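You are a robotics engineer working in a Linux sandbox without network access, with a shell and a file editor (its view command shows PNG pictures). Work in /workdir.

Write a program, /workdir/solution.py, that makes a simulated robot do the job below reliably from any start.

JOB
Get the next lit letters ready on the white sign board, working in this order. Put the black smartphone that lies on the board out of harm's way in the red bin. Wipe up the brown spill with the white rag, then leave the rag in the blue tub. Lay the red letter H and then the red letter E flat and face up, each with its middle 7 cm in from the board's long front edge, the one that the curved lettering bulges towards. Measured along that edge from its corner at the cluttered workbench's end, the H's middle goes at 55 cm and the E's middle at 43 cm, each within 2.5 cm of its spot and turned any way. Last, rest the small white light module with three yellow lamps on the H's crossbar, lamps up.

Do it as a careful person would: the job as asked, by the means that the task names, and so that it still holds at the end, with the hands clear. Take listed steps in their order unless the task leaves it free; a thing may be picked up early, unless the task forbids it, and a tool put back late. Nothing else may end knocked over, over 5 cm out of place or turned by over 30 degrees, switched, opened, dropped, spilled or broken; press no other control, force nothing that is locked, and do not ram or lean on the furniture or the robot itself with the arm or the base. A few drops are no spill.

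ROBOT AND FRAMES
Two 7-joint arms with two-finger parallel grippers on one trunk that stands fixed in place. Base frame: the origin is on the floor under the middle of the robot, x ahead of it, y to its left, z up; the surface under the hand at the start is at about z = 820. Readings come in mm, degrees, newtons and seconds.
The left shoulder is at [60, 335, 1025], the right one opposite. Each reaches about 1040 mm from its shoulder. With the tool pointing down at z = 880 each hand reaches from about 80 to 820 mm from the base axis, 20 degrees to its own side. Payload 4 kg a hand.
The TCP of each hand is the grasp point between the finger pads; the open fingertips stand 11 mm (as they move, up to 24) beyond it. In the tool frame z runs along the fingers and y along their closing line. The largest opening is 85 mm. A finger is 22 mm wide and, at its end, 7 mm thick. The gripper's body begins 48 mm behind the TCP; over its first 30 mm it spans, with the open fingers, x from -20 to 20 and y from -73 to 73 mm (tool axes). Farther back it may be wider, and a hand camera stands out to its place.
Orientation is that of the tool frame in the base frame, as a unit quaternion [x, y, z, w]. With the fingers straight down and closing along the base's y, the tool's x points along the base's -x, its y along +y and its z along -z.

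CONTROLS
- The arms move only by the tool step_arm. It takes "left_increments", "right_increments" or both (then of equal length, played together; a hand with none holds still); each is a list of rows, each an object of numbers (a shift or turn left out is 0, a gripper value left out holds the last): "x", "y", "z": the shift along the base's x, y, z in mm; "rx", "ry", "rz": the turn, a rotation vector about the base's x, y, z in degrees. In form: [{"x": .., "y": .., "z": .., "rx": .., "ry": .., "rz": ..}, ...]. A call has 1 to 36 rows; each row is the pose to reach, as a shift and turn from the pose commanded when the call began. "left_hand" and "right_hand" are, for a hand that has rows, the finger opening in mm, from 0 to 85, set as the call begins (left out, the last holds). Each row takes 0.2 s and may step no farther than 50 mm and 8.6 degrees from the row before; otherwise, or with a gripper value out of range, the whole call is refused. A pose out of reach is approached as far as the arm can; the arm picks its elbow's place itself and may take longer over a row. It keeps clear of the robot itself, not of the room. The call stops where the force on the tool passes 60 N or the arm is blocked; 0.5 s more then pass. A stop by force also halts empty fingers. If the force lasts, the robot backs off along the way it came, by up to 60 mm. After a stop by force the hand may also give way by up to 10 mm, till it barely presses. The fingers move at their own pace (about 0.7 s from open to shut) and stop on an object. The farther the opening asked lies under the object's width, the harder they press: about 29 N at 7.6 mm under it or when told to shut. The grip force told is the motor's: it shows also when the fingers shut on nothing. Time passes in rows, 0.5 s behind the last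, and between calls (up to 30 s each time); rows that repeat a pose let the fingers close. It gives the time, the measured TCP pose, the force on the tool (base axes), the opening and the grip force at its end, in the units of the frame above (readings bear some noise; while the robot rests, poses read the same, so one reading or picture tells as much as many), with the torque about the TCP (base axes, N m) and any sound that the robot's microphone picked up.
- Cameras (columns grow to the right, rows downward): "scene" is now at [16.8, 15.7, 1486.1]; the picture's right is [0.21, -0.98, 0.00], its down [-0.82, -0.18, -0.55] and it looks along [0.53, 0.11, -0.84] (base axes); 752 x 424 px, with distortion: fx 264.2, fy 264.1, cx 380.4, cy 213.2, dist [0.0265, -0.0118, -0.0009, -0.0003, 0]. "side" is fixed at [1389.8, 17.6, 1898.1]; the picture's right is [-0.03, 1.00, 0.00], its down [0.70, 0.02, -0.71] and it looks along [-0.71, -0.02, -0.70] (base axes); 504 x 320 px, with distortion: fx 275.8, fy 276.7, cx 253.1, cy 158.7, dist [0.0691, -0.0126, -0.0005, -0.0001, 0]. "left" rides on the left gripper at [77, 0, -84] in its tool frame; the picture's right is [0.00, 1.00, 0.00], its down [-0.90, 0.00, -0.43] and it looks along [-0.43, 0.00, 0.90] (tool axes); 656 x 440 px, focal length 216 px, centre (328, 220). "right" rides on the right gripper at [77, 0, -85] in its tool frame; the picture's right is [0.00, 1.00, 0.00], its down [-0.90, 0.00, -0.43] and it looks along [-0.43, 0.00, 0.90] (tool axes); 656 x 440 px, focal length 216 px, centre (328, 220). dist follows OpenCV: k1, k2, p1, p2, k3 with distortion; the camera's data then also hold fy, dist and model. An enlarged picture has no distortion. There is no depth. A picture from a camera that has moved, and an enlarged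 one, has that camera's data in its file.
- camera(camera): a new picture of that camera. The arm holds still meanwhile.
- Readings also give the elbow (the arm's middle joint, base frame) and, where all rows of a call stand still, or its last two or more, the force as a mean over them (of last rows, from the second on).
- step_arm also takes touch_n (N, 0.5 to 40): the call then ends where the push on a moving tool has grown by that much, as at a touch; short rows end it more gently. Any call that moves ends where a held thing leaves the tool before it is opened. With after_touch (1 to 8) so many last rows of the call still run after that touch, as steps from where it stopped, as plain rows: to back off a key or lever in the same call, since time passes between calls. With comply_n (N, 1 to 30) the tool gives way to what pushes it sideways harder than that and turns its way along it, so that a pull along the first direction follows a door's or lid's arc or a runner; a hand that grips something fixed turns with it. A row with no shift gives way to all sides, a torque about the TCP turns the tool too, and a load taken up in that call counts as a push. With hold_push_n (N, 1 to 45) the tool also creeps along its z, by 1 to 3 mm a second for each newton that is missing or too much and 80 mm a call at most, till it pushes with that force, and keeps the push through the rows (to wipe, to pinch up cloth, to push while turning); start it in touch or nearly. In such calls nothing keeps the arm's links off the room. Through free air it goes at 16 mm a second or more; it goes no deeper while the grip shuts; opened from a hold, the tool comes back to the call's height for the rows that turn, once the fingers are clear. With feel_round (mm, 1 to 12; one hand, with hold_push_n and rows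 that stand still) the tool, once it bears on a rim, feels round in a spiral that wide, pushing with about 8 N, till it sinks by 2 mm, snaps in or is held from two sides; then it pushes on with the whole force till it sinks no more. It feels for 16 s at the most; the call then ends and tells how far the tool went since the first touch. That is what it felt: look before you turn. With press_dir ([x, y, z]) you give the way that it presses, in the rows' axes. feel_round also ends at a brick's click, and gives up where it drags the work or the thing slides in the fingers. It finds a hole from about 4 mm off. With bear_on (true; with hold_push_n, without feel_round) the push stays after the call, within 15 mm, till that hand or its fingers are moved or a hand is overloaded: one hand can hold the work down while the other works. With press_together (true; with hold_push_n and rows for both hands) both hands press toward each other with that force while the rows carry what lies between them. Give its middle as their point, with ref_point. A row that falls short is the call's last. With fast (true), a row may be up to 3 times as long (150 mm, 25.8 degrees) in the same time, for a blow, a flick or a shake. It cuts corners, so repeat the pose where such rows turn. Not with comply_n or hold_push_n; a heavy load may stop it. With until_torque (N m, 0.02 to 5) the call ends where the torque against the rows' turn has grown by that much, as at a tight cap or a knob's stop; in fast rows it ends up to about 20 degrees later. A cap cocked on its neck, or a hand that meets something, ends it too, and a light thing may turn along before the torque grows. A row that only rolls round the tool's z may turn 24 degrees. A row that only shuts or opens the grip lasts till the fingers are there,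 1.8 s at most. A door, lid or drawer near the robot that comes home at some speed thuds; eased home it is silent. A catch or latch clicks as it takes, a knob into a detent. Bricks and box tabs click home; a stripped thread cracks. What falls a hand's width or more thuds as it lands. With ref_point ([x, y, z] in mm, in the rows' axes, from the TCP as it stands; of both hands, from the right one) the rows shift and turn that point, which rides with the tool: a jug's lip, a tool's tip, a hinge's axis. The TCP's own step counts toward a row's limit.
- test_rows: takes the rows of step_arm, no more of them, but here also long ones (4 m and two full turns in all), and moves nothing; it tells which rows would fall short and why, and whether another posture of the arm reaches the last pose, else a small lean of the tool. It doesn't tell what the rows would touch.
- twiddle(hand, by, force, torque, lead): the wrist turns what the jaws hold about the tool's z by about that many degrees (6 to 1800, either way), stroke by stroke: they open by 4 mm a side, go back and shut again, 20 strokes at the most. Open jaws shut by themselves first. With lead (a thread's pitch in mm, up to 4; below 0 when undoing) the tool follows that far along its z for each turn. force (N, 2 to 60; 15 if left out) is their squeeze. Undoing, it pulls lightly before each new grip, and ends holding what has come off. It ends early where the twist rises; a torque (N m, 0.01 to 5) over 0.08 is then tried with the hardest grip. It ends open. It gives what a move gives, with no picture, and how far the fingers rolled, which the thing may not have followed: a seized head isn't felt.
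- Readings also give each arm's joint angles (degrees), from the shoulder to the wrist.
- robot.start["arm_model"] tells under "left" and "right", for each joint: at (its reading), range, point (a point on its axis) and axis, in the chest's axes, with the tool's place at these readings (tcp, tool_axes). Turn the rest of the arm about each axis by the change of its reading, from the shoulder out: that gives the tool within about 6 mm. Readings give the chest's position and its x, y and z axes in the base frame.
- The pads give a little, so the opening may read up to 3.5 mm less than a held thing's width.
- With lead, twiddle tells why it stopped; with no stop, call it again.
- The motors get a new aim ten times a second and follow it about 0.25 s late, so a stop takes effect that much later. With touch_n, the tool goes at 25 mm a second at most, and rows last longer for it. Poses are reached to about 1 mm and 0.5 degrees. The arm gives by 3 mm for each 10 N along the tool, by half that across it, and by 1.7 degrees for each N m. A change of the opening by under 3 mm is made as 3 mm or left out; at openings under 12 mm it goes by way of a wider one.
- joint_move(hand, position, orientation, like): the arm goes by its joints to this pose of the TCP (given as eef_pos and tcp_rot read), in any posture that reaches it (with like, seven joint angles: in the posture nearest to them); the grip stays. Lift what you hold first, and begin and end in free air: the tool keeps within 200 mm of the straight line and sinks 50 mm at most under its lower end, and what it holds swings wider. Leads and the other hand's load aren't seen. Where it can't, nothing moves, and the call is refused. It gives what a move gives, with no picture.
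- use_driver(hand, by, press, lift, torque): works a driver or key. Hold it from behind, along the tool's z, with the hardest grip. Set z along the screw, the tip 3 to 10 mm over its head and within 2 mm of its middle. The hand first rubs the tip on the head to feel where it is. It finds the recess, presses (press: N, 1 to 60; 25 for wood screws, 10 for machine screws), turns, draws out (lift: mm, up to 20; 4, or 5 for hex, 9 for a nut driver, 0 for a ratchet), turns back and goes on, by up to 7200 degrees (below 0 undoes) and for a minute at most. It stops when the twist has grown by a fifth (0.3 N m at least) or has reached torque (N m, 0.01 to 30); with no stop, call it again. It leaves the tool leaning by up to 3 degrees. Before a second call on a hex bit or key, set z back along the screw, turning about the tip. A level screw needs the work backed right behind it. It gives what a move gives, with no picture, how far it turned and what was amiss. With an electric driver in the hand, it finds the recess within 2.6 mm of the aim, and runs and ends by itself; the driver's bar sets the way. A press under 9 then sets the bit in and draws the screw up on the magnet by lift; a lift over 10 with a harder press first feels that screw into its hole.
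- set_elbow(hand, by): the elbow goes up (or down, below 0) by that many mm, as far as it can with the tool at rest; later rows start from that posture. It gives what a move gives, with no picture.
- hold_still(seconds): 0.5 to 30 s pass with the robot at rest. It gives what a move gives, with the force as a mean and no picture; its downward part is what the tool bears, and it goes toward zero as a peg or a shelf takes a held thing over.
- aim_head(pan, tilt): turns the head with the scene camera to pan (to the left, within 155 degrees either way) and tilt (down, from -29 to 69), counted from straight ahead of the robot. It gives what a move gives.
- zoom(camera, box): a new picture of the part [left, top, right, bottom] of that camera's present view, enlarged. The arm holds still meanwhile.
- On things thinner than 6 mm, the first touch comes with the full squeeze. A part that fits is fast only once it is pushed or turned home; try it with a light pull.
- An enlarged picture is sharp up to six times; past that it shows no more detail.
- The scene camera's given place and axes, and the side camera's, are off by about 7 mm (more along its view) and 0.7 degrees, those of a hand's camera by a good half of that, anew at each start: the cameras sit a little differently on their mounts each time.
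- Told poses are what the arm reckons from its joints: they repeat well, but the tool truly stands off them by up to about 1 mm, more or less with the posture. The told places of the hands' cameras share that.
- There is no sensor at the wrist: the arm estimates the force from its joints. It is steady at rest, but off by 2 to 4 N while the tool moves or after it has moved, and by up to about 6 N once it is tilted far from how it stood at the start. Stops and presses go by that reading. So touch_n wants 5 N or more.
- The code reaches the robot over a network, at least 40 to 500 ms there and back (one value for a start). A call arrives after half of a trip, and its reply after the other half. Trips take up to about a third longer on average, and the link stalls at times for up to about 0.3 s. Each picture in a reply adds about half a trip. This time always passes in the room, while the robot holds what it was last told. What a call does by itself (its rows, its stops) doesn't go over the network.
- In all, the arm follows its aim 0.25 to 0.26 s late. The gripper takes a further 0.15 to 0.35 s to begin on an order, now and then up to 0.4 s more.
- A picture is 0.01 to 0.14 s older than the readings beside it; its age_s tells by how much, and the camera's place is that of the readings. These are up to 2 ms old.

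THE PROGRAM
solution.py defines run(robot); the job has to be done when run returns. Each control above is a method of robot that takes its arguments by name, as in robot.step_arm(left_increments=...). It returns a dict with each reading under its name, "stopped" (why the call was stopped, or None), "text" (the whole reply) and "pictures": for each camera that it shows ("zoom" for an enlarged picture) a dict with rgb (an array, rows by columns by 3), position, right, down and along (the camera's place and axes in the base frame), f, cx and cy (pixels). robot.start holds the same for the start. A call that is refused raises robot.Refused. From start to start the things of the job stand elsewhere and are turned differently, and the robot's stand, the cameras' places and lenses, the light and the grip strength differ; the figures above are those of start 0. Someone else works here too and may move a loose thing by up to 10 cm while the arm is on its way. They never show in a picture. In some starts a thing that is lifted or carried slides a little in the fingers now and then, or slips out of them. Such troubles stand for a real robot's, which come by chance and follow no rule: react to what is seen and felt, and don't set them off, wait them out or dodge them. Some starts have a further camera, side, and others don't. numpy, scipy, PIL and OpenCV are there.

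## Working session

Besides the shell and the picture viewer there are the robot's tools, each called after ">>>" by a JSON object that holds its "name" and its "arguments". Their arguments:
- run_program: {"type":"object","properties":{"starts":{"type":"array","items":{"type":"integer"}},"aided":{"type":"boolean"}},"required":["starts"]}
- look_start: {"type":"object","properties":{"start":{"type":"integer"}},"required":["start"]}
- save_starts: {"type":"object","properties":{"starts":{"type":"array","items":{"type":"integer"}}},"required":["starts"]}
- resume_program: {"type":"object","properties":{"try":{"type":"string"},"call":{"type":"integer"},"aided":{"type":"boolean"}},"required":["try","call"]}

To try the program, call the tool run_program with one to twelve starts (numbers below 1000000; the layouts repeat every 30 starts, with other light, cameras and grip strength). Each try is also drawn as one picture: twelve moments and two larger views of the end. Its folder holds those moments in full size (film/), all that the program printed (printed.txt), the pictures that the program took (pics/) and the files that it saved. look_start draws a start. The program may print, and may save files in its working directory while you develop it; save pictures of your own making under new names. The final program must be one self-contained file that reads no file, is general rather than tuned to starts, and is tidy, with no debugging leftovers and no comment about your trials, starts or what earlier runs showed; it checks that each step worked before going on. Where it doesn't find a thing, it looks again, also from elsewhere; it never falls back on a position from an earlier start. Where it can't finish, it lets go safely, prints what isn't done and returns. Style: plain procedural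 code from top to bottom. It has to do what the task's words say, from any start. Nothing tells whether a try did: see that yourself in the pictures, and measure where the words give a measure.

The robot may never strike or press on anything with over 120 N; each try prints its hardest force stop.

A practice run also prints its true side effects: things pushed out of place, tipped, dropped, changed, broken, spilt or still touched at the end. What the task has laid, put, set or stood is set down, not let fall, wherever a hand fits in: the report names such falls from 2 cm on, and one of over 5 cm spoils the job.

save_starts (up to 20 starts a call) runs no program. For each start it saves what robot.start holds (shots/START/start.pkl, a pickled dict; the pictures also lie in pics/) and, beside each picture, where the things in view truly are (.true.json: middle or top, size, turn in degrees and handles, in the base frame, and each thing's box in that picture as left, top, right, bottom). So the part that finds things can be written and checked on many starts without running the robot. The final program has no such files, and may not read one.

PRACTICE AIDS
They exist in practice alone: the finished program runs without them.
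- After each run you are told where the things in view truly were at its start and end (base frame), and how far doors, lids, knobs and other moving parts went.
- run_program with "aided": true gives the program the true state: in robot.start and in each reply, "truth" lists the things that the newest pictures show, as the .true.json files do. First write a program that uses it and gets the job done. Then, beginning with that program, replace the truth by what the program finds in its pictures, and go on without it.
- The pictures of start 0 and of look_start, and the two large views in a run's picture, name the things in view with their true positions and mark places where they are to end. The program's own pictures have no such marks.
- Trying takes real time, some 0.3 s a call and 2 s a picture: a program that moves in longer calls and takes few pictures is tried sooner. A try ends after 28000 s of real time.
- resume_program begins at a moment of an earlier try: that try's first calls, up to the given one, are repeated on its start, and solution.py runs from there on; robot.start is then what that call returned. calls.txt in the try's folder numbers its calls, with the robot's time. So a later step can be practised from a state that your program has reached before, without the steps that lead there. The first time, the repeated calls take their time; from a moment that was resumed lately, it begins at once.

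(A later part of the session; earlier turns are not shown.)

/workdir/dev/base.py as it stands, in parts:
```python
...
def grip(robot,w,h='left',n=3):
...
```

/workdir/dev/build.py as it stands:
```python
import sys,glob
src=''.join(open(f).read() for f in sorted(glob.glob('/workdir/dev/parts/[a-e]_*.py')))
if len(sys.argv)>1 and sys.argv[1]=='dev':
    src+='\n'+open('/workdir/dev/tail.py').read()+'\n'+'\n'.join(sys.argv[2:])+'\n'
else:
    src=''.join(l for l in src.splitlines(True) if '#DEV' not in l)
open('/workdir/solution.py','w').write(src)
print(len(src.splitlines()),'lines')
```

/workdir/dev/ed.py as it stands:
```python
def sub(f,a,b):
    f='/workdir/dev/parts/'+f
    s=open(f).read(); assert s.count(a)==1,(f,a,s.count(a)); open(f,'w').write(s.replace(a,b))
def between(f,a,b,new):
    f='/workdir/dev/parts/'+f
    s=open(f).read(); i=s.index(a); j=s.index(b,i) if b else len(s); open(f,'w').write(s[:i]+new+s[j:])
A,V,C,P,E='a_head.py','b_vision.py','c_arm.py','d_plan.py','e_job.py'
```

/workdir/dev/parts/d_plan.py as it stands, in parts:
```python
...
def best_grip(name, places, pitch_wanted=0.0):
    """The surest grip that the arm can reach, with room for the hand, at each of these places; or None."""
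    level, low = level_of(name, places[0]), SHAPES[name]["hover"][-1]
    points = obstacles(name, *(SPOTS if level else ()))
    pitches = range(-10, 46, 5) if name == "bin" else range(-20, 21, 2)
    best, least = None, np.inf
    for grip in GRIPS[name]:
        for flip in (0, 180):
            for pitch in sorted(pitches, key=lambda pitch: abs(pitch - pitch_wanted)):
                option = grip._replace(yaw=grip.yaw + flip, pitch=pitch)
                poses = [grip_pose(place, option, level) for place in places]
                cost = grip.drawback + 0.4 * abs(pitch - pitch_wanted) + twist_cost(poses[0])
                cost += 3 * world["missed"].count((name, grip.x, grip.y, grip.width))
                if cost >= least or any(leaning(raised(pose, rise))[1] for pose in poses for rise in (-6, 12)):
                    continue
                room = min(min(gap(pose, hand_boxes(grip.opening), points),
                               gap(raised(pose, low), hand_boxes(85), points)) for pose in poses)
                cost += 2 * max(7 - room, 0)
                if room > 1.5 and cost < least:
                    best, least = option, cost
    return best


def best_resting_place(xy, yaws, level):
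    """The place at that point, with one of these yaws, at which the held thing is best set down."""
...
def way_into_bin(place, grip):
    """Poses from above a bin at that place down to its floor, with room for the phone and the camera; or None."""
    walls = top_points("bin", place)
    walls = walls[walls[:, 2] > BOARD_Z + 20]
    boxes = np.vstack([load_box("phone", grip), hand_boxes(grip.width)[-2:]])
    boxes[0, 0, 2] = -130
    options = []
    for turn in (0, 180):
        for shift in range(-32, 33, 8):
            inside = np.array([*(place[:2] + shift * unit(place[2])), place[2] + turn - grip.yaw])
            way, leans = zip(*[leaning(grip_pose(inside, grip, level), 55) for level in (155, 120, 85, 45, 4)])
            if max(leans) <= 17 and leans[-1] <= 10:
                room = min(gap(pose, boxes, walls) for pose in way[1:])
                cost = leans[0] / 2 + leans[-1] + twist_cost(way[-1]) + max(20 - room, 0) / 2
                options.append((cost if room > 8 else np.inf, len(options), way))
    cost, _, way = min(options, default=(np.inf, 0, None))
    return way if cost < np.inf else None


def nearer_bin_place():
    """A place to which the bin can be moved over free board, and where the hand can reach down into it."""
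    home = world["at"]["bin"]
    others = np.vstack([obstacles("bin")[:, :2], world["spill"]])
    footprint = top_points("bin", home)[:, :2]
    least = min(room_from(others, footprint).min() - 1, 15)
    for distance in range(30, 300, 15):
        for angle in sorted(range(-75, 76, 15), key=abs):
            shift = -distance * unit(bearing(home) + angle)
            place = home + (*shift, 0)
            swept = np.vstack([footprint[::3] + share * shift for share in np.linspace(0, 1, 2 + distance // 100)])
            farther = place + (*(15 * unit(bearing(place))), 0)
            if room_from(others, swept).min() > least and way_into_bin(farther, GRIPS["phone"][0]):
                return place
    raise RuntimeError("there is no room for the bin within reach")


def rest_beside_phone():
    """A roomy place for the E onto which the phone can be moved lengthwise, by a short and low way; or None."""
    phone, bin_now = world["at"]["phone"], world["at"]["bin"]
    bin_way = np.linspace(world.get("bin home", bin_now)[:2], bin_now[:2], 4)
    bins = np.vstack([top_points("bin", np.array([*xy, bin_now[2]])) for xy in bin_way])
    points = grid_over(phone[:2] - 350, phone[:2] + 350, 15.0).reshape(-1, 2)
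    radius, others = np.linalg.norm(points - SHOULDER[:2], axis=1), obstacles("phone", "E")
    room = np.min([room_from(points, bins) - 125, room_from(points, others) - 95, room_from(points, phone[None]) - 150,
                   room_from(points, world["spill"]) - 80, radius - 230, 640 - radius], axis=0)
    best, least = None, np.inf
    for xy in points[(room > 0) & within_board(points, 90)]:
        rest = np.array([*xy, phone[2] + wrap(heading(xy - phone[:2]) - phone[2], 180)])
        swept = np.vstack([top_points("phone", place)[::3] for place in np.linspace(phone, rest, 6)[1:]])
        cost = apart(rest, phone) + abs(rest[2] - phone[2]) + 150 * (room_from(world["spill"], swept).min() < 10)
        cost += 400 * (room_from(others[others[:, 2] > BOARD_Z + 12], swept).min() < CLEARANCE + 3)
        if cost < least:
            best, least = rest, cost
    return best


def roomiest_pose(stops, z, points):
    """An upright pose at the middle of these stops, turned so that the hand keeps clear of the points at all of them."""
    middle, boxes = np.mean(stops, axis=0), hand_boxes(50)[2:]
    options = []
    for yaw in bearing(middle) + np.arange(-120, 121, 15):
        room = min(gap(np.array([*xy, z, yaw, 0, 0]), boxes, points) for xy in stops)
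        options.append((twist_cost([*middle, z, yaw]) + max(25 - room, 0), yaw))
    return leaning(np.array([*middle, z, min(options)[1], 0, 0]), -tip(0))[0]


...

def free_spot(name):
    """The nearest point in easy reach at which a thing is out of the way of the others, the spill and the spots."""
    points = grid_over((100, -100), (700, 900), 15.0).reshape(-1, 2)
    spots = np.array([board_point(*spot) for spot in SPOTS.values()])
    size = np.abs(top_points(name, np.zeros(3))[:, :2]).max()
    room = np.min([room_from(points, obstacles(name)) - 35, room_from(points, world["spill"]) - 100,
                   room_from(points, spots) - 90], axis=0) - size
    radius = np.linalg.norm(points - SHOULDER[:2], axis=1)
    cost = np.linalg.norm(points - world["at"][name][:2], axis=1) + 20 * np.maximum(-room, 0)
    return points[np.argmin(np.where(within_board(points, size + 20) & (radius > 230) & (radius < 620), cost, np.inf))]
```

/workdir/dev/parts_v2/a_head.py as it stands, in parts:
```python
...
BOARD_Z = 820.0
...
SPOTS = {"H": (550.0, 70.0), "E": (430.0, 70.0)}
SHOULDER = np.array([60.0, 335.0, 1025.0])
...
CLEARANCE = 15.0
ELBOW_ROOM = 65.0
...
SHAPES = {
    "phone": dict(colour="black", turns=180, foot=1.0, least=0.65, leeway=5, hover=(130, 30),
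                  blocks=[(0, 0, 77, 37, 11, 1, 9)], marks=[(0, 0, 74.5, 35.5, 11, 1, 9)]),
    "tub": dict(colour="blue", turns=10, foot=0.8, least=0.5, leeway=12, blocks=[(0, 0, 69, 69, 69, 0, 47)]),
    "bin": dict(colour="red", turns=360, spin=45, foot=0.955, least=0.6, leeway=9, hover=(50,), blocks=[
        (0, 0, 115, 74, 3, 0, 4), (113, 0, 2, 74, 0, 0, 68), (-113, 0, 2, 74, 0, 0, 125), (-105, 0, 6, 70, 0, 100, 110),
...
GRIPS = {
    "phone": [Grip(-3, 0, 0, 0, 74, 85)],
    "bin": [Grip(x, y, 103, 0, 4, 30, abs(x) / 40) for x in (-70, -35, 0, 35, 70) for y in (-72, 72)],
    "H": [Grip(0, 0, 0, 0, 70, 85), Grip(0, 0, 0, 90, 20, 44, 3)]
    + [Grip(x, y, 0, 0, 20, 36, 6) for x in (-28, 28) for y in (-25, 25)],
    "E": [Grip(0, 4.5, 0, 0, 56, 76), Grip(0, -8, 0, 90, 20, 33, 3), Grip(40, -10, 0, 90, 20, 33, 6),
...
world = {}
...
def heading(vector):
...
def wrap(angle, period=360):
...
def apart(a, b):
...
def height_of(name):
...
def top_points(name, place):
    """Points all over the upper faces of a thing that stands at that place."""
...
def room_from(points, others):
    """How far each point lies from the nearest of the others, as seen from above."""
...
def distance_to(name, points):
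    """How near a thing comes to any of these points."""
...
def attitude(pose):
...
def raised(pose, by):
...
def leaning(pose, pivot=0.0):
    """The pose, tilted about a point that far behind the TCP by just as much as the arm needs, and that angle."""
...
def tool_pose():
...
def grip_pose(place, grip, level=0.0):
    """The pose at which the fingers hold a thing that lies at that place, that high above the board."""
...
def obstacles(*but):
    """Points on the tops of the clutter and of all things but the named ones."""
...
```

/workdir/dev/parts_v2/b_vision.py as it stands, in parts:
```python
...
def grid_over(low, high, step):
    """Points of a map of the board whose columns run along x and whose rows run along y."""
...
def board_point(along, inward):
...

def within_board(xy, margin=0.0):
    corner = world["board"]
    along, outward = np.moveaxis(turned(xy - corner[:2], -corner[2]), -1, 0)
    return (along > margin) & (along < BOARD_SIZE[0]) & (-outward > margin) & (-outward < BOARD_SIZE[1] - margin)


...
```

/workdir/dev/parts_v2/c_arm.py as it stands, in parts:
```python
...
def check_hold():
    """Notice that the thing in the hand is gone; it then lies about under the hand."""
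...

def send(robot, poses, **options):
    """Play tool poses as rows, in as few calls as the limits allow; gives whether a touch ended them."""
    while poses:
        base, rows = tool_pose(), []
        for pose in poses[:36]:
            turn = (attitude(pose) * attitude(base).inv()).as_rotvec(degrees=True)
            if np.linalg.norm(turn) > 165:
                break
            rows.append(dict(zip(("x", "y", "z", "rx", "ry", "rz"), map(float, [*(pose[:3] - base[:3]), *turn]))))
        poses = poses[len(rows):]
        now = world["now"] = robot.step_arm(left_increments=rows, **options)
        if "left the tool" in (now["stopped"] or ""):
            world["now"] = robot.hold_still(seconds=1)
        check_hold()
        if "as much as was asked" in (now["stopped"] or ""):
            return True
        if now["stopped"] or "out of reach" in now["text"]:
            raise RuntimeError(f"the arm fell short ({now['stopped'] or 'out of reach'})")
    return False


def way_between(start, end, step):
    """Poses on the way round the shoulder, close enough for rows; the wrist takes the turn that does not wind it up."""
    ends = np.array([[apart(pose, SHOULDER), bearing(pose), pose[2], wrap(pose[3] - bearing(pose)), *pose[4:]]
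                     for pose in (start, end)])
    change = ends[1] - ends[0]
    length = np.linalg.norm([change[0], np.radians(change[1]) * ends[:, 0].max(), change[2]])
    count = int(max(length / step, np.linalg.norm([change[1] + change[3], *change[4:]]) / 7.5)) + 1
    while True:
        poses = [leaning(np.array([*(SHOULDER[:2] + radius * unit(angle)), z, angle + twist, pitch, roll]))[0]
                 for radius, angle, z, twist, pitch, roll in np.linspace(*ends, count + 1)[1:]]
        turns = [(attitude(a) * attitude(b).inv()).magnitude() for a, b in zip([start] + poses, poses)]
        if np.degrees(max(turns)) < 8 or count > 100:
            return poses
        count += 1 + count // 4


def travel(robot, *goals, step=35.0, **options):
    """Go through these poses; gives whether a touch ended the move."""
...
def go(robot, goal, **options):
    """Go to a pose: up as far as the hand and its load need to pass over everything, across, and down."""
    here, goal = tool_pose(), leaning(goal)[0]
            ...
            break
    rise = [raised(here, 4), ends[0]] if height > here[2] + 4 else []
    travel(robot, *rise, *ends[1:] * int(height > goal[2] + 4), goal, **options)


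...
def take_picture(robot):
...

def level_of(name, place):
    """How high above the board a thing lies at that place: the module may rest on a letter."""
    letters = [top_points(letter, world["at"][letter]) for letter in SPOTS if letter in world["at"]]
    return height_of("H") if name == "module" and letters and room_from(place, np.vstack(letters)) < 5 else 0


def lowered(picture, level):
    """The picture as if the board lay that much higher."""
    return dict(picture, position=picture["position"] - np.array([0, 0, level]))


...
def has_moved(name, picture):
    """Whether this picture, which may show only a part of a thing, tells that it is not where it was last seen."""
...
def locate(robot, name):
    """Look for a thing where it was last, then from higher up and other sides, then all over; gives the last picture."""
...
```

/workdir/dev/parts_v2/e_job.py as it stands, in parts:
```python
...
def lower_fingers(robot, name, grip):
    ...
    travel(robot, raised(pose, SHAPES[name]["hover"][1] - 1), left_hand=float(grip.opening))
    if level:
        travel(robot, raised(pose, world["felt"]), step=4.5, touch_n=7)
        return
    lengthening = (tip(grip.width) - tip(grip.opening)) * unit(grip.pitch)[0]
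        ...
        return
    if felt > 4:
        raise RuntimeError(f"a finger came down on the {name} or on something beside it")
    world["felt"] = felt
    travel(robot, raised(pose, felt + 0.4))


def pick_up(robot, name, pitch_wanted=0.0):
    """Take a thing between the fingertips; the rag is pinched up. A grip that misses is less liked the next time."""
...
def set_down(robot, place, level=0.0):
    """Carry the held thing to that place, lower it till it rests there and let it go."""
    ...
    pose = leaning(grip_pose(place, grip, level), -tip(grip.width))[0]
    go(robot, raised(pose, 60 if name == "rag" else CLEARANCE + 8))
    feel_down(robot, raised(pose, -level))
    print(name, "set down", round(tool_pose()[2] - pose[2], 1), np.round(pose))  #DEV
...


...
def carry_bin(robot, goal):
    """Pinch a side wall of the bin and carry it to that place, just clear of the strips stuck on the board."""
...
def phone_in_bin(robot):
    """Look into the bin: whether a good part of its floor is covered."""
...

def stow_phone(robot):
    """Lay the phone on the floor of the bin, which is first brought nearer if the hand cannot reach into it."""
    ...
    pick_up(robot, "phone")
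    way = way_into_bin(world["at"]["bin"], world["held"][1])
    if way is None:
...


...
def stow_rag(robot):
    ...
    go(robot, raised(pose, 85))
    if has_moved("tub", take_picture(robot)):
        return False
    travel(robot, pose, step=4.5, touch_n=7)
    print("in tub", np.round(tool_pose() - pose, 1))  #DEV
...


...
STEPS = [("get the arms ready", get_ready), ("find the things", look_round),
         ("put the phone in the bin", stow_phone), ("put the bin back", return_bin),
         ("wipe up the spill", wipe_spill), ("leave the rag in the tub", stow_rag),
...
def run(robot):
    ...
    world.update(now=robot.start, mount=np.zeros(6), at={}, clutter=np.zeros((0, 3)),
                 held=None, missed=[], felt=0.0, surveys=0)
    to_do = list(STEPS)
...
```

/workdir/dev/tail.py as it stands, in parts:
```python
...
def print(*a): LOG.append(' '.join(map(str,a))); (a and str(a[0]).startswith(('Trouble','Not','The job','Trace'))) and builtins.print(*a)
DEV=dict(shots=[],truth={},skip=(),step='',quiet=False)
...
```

View /workdir/dev/m1.png

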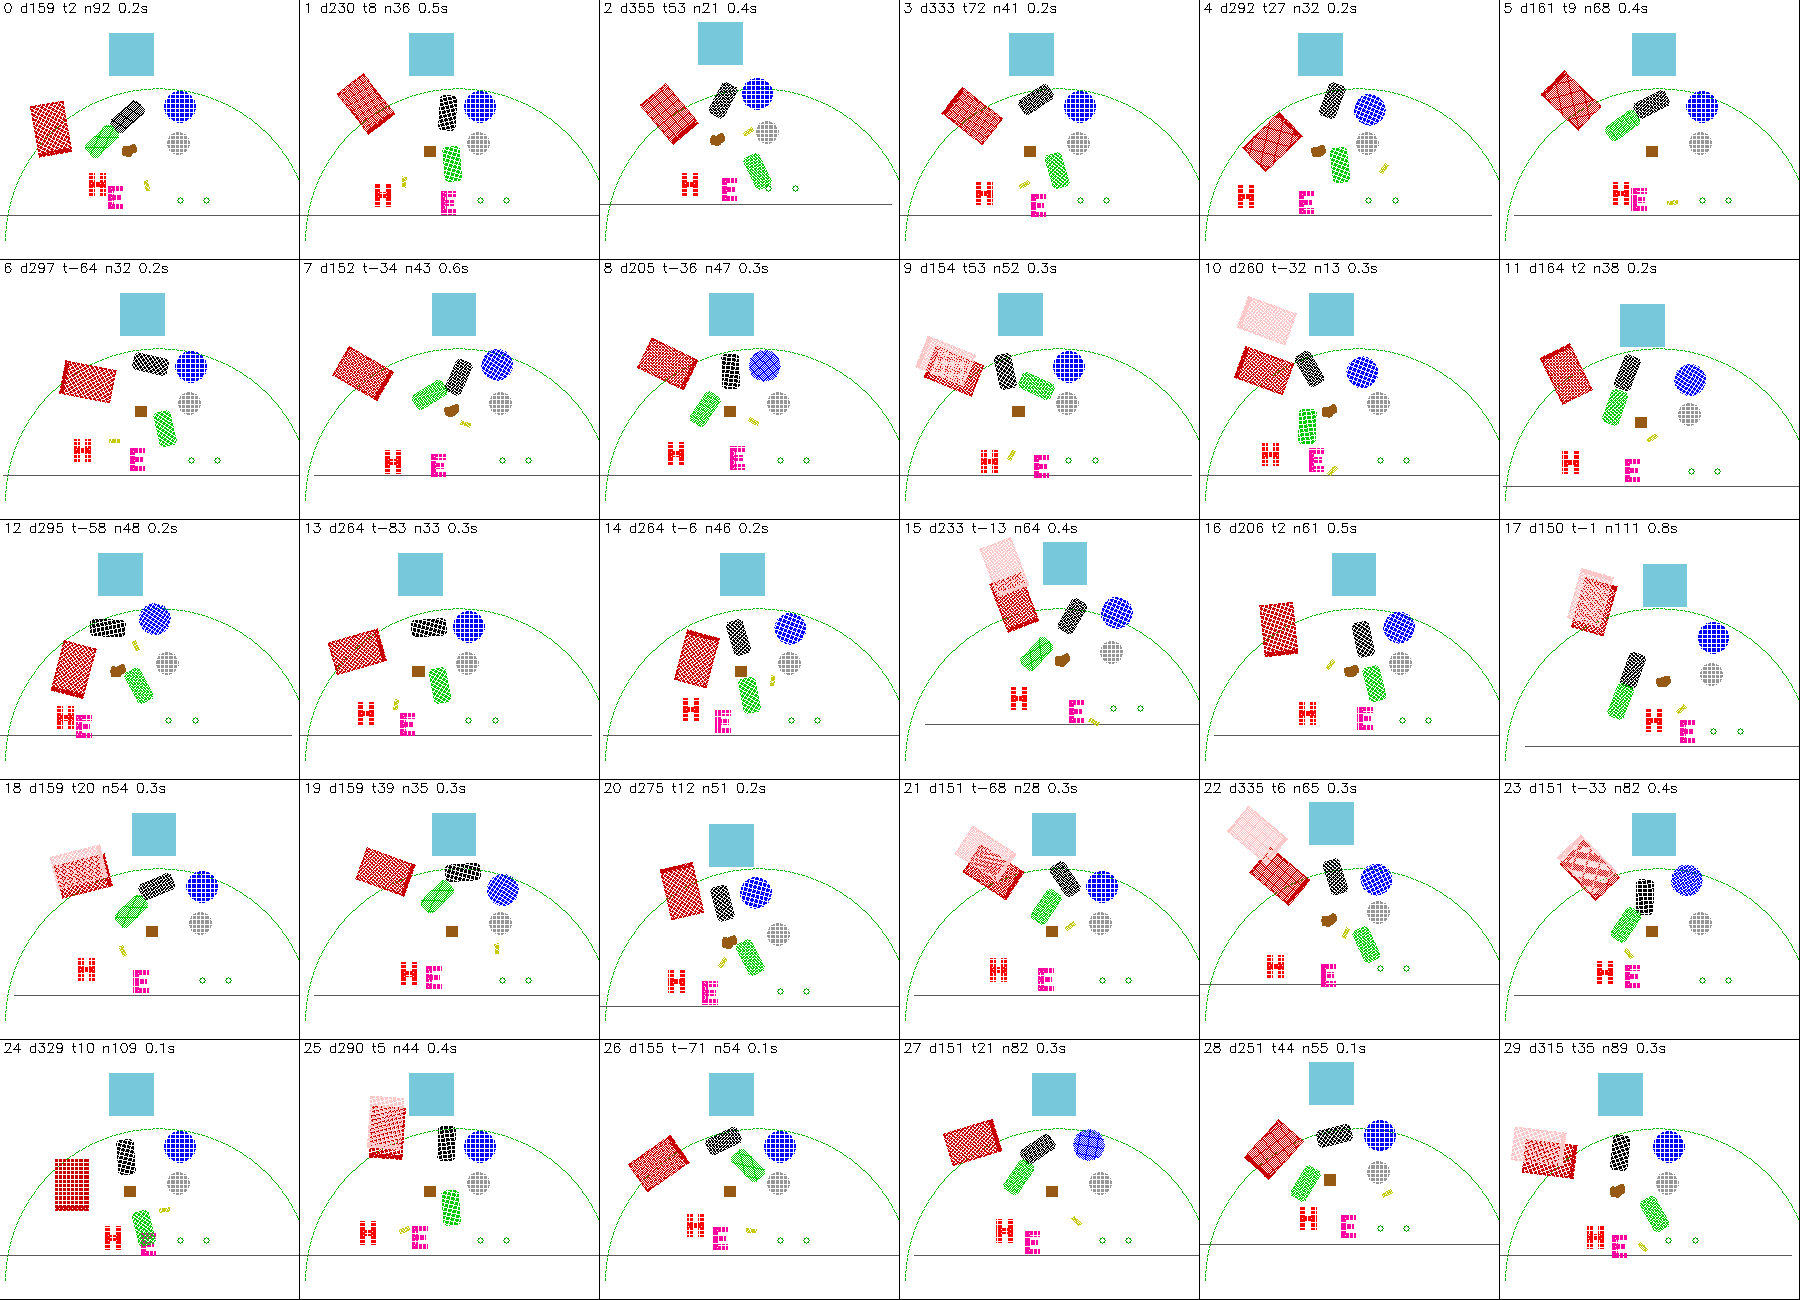

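```bash
cd /workdir/dev; python3 - <<'EOF'
from ed import *
between(P,'def rest_beside_phone():','def roomiest_pose(','''def rest_beside_phone():
    """A roomy place for the E onto which the phone can be moved lengthwise, by a short and low way; or None."""
    phone, bin_now = world["at"]["phone"], world["at"]["bin"]
    bin_way = np.linspace(world.get("bin home", bin_now)[:2], bin_now[:2], 4)
    bins = np.vstack([top_points("bin", np.array([*xy, bin_now[2]])) for xy in bin_way])
    others = obstacles("phone", "E")
    tall = others[others[:, 2] > BOARD_Z + height_of("E")]
    points = easy_points([(bins, 125), (others, 95), (phone[None], 150), (world["spill"], 80), (spot_points(), 130)])
    best, least = None, np.inf
    for xy in points[np.linalg.norm(points - phone[:2], axis=1) < 400]:
        rest = np.array([*xy, phone[2] + wrap(heading(xy - phone[:2]) - phone[2], 180)])
        swept = np.vstack([top_points("phone", place)[::3] for place in np.linspace(phone, rest, 6)[1:]])
        cost = apart(rest, phone) + abs(rest[2] - phone[2]) + 400 * (room_from(tall, swept).min() < CLEARANCE + 3)
        cost += 100 * (room_from(world["spill"], swept).min() < 10)
        cost += 60 * (room_from(world["spill"], top_points("E", rest)).min() < ELBOW_ROOM + 5)
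        if cost < least:
            best, least = rest, cost
    return best


''')
between(P,'def free_spot(name):',None,'''def easy_points(keep_off):
    """Points of the board in easy reach that lie beyond the given distance from each given set of points."""
    points = grid_over((100, -100), (700, 900), 15.0).reshape(-1, 2)
    radius = np.linalg.norm(points - SHOULDER[:2], axis=1)
    roomy = np.all([room_from(points, others) > distance for others, distance in keep_off], axis=0)
    return points[roomy & within_board(points, 70) & (radius > 230) & (radius < 630)]


def free_spot(name):
    """The nearest point at which a letter or the module is out of the way of the others, the spill and the spots."""
    size = np.abs(top_points(name, np.zeros(3))[:, :2]).max()
    points = easy_points([(obstacles(name), size + 35), (world["spill"], size + 100), (spot_points(), size + 90)])
    if not len(points):
        raise RuntimeError(f"there is no free place for the {name}")
    return min(points, key=lambda xy: apart(xy, world["at"][name]))
''')
sub(V,'''def within_board(''','''def spot_points():
    return np.array([board_point(*spot) for spot in SPOTS.values()])


def within_board(''')
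sub(P,'footprint).min() - 1, 15)','footprint).min() - 1, CLEARANCE + 7)')
sub(P,'''option = grip._replace(yaw=grip.yaw + flip, pitch=pitch)''','''option = grip._replace(z=grip.z - level * (name == "phone"), yaw=grip.yaw + flip, pitch=pitch)''')
sub(P,'''            way, leans = zip(*[leaning(grip_pose(inside, grip, level), 55) for level in (155, 120, 85, 45, 4)])''','''            way, leans = zip(*[leaning(grip_pose(inside, grip, level - grip.z), 55) for level in (155, 120, 85, 45, 4)])''')
between(C,'def level_of(','def lowered(','''def level_of(name, place):
    """How high above the board a thing lies at that place: the phone or the module may rest on a letter."""
    letters = [letter for letter in SPOTS if letter in world["at"] and name in ("phone", "module")]
    half_width = SHAPES[name]["blocks"][0][3]
    return height_of("H") * any(distance_to(letter, place[None]) < 0.7 * half_width for letter in letters)


''')
between(C,'def send(','def way_between(','''def send(robot, poses, **options):
    """Play tool poses as rows, in as few calls as the limits allow; gives whether a touch ended them."""
    while poses:
        base, rows = tool_pose(), []
        for pose in poses[:36]:
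            turn = (attitude(pose) * attitude(base).inv()).as_rotvec(degrees=True)
            if np.linalg.norm(turn) > 165:
                break
            rows.append(dict(zip(("x", "y", "z", "rx", "ry", "rz"), map(float, [*(pose[:3] - base[:3]), *turn]))))
        now = world["now"] = robot.step_arm(left_increments=rows, **options)
        stopped = now["stopped"] or ""
        if "left the tool" in stopped and not world["held"] and now["left_opening"] > 20:
            # Open fingers hold nothing: they have only come off what they touched, so the move goes on from there.
            poses = poses[np.argmin([np.linalg.norm(pose[:3] - now["left_eef_pos"]) for pose in poses[:len(rows)]]):]
            print("  false stop")  #DEV
            continue
        if "left the tool" in stopped:
            world["now"] = robot.hold_still(seconds=1)
        check_hold()
        if "as much as was asked" in stopped:
            return True
        if stopped or "out of reach" in now["text"]:
            raise RuntimeError(f"the arm fell short ({stopped or 'out of reach'})")
        poses = poses[len(rows):]
    return False


''')
sub(C,'''    rise = [raised(here, 4), ends[0]] if height > here[2] + 4 else []
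    travel(robot, *rise, *ends[1:] * int(height > goal[2] + 4), goal, **options)''','''    up = [raised(here, 4), ends[0]] if height > here[2] + 4 else []
    across = [ends[1]] if height > goal[2] + 4 else []
    travel(robot, *up, *across, goal, **options)''')
sub(E,'''    if level:
        travel(robot, raised(pose, world["felt"]), step=4.5, touch_n=7)
        return''','''    if level and name == "module":
        travel(robot, raised(pose, 0.5), step=4.5, touch_n=7)
        return''')
sub(E,'''    if felt > 4:
        raise RuntimeError(f"a finger came down on the {name} or on something beside it")
    world["felt"] = felt
''','''    if felt > level + 4:
        raise RuntimeError(f"a finger came down on the {name} or on something beside it")
''')
sub(E,'held=None, missed=[], felt=0.0, surveys=0)','held=None, missed=[], surveys=0)')
sub(E,'''    go(robot, raised(pose, 60 if name == "rag" else CLEARANCE + 8))
    feel_down''','''    go(robot, raised(pose, 60 if name == "rag" else CLEARANCE + 2 - grip.z))
    feel_down''')
between(E,'def stow_phone(robot):','    way = way_into_bin(world','''def bring_bin(robot):
    """Bring the bin nearer if the hand cannot reach down into it."""
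    locate(robot, "bin")
    if way_into_bin(world["at"]["bin"], GRIPS["phone"][0]) is None:
        carry_bin(robot, nearer_bin_place())
    return way_into_bin(world["at"]["bin"], GRIPS["phone"][0]) is not None


def bring_rest(robot):
    """Lay the E beside the phone, where there is room for that, as a rest on which the phone can be gripped anew."""
    locate(robot, "phone")
    rest = rest_beside_phone()
    if rest is not None:
        pick_up(robot, "E")
        set_down(robot, best_resting_place(rest, rest[2] + np.array([0, 180]), 0))
        locate(robot, "E")
        world["rest ready"] = True
    return True


def take_phone(robot):
    """On the bare board only the very fingertips get hold of the phone, so it is laid on the E and taken from there."""
    pick_up(robot, "phone")
    if world.get("rest ready") and not level_of("phone", world["at"]["phone"]):
        rest, level = world["at"]["E"], height_of("E")
        set_down(robot, best_resting_place(rest, rest[2] + np.array([0, 180]), level), level)
        pick_up(robot, "phone")


def stow_phone(robot):
    """Lay the phone on the floor of the bin."""
    if phone_in_bin(robot):
        return True
    if way_into_bin(world["at"]["bin"], GRIPS["phone"][0]) is None and not bring_bin(robot):
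        return False
    take_phone(robot)
''')
sub(E,'''         ("put the phone in the bin", stow_phone),''','''         ("bring the bin within reach", bring_bin), ("lay a rest for the phone", bring_rest),
         ("put the phone in the bin", stow_phone),''')
sub(E,'''    if has_moved("tub", take_picture(robot)):
        return False
''','')
sub(A,'least=0.65, leeway=5,','least=0.65, leeway=8,')
EOF
python3 trest.py; python3 tp.py | cut -c1-150
```

```text
0 p:w74/p0 r:w7/p0 H:w20/p-2/l0 E:w56/p0/l0 m:w15/p0/l0 r703 lean [5. 3.] [-0.  0.] 0.1s
1 p:w74/p6 r:w7/p0 H:w70/p-2/l0 E:w56/p-8/l0 m:w15/p0/l0 r749 lean [15. -1.] [ 6. -0.] 0.1s
2 p:w74/p0 r:w7/p0 H:w70/p0/l0 E:w56/p0/l0 m:w15/p0/l0 r703 lean [ 6. -1.] [-0.  0.] 0.1s
3 p:w74/p0 r:w7/p0 H:w70/p-2/l0 E:w56/p-6/l0 m:w15/p0/l0 r689 lean [-0.  0.] [-0.  0.] 0.1s
4 p:w74/p0 r:w7/p0 H:w70/p-4/l0 E:w56/p0/l0 m:w15/p0/l2 r595 lean [-0.  0.] [-0.  0.] 0.1s
5 p:w74/p0 r:w7/p0 H:w20/p0/l0 E:w56/p-2/l0 m:w15/p-10/l0 r750 lean [11. -3.] [ 1. -0.] 0.1s
6 p:w74/p0 r:w7/p0 H:w70/p0/l0 E:w56/p-2/l0 m:w15/p0/l0 r629 lean [-0.  0.] [-0.  0.] 0.1s
7 p:w74/p0 r:w7/p0 H:w70/p0/l0 E:w56/p-6/l0 m:w15/p0/l0 r721 lean [ 9. -4.] [ 0. -0.] 0.1s
8 p:w74/p0 r:w7/p0 H:w70/p-2/l0 E:w56/p0/l0 m:w15/p0/l0 r744 lean [13. -8.] [ 5. -3.] 0.1s
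9 p:w74/p0 r:w7/p0 H:w70/p-4/l0 E:w56/p-8/l0 m:w15/p0/l2 drag 59 (70, -72, 10) phone True r815 lean [11. -6.] [ 3. -2.] 0.5s
10 p:w74/p0 r:w7/p0 H:w70/p-2/l0 E:w56/p0/l0 m:w44/p-8/l0 drag 255 (70, -72, 35) phone True r916 lean [11. -7.] [ 3. -2.] 1.4s
11 p:w74/p0 r:w7/p0 H:w70/p-4/l0 E:w56/p-8/l0 m:w15/p0/l2 r711 lean [4. 1.] [-0.  0.] 0.1s
12 p:w74/p0 r:w7/p0 H:w20/p-4/l0 E:w56/p0/l0 m:w15/p0/l2 r566 lean [-0.  0.] [-0.  0.] 0.1s
13 p:w74/p0 r:w7/p0 H:w70/p-4/l0 E:w56/p0/l0 m:w15/p0/l2 r675 lean [-0.  0.] [-0.  0.] 0.1s
14 p:w74/p0 r:w7/p0 H:w70/p0/l0 E:w56/p0/l0 m:w15/p0/l0 r542 lean [-0.  0.] [-0.  0.] 0.1s
15 p:w74/p0 r:w7/p0 H:w70/p0/l0 E:w56/p0/l0 m:w15/p0/l0 drag 165 (-70, 72, 25) phone True r910 lean [15. -1.] [ 5. -1.] 1.4s
16 p:w74/p0 r:w7/p0 H:w70/p0/l0 E:w56/p-4/l0 m:w15/p0/l0 r697 lean [4. 2.] [-0.  0.] 0.1s
17 p:w74/p0 r:w7/p0 H:w70/p-6/l0 E:w56/p-8/l0 m:w15/p0/l0 drag 44 (70, 72, 5) phone True r802 lean [12. 10.] [4. 4.] 0.3s
18 p:w74/p0 r:w7/p0 H:w70/p0/l0 E:w56/p-4/l0 m:w15/p0/l0 drag 44 (-70, 72, 20) phone True r785 lean [  3. -14.] [ 1. -5.] 0.3s
19 p:w74/p0 r:w7/p0 H:w70/p0/l0 E:w56/p0/l0 m:w15/p0/l0 r752 lean [ 12. -12.] [ 5. -5.] 0.1s
20 p:w74/p0 r:w7/p0 H:w70/p-10/l0 E:w56/p0/l0 m:w15/p0/l7 r683 lean [-0.  0.] [-0.  0.] 0.1s
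21 p:w74/p0 r:w7/p0 H:w70/p0/l0 E:w56/p-4/l0 m:w15/p0/l0 drag 90 (-70, 72, 10) phone True r826 lean [11. -7.] [ 3. -2.] 0.8s
22 p:w74/p0 r:w7/p0 H:w70/p0/l0 E:w56/p0/l0 m:w15/p0/l0 drag 209 (-70, 72, 35) phone True r957 lean [14. -6.] [ 6. -2.] 1.8s
23 p:w74/p0 r:w7/p0 H:w70/p0/l0 E:w56/p0/l0 m:w15/p0/l0 drag 29 (70, -72, 5) phone True r779 lean [10. -4.] [ 1. -1.] 0.2s
24 p:w74/p0 r:w7/p0 H:w70/p-2/l0 E:w56/p-8/l0 m:w15/p0/l0 r587 lean [-0.  0.] [-0.  0.] 0.1s
25 p:w74/p0 r:w7/p0 H:w70/p-2/l0 E:w56/p0/l0 m:w15/p0/l0 drag 60 (-70, -72, 5) phone True r789 lean [12.  7.] [3. 2.] 0.3s
26 p:w74/p0 r:w7/p0 H:w70/p-2/l0 E:w56/p0/l0 m:w15/p0/l0 r698 lean [ 1. -5.] [-0. -0.] 0.1s
27 p:w74/p0 r:w7/p0 H:w70/p0/l0 E:w56/p-2/l0 m:w15/p0/l0 r739 lean [  3. -14.] [ 1. -4.] 0.1s
28 p:w74/p0 r:w7/p0 H:w70/p0/l0 E:w56/p0/l0 m:w15/p0/l0 r709 lean [2. 7.] [-0.  0.] 0.1s
29 p:w74/p0 r:w7/p0 H:w70/p-4/l0 E:w56/p0/l0 m:w15/p-10/l1 drag 75 (-70, 72, 10) phone True r816 lean [10. -9.] [ 4. -3.] 0.7s
```

View /workdir/dev/m1.png

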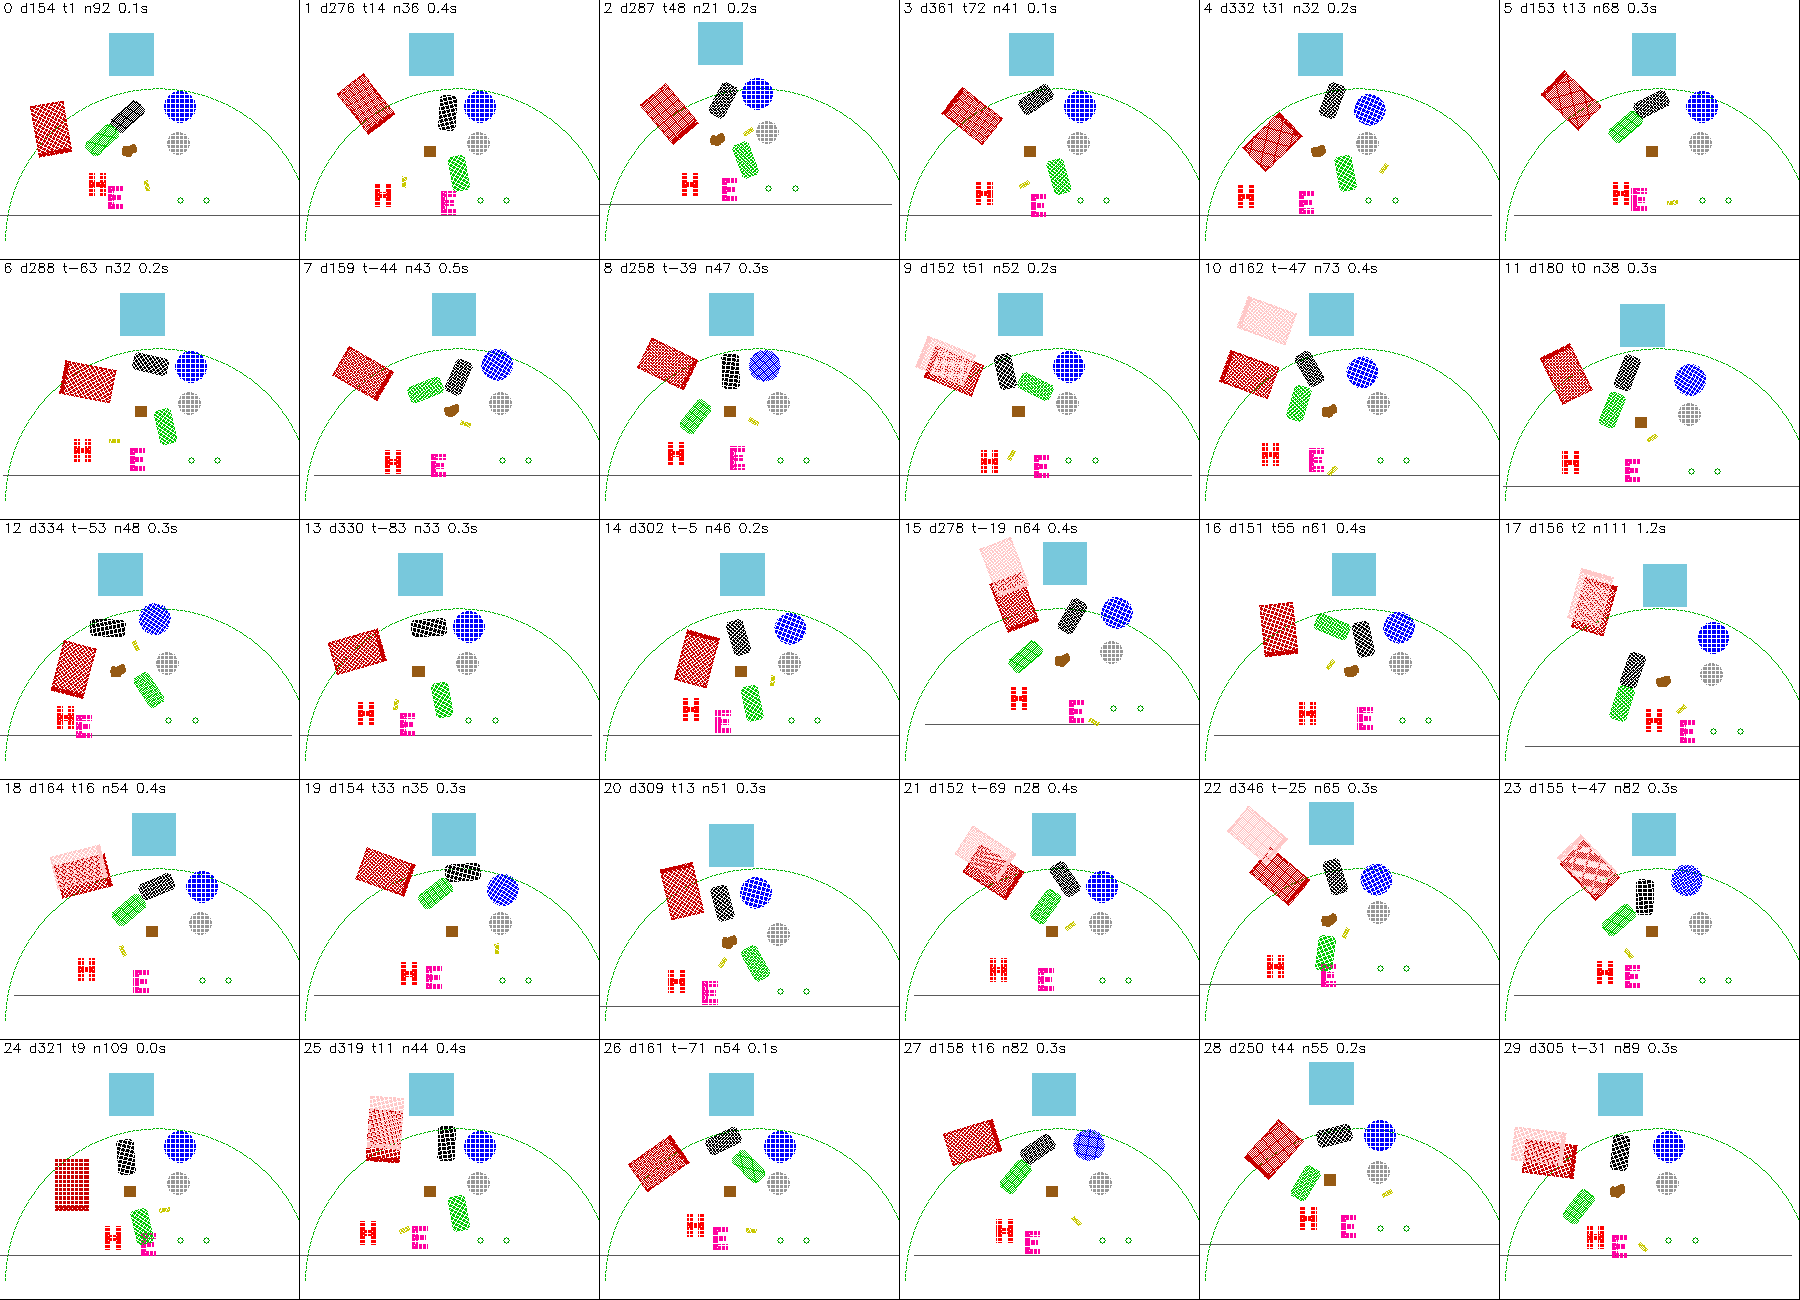

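```bash
cd /workdir/dev; python3 build.py dev "DEV['skip']=('wipe','rag','lay the','module')"
```

```text
1318 lines
```

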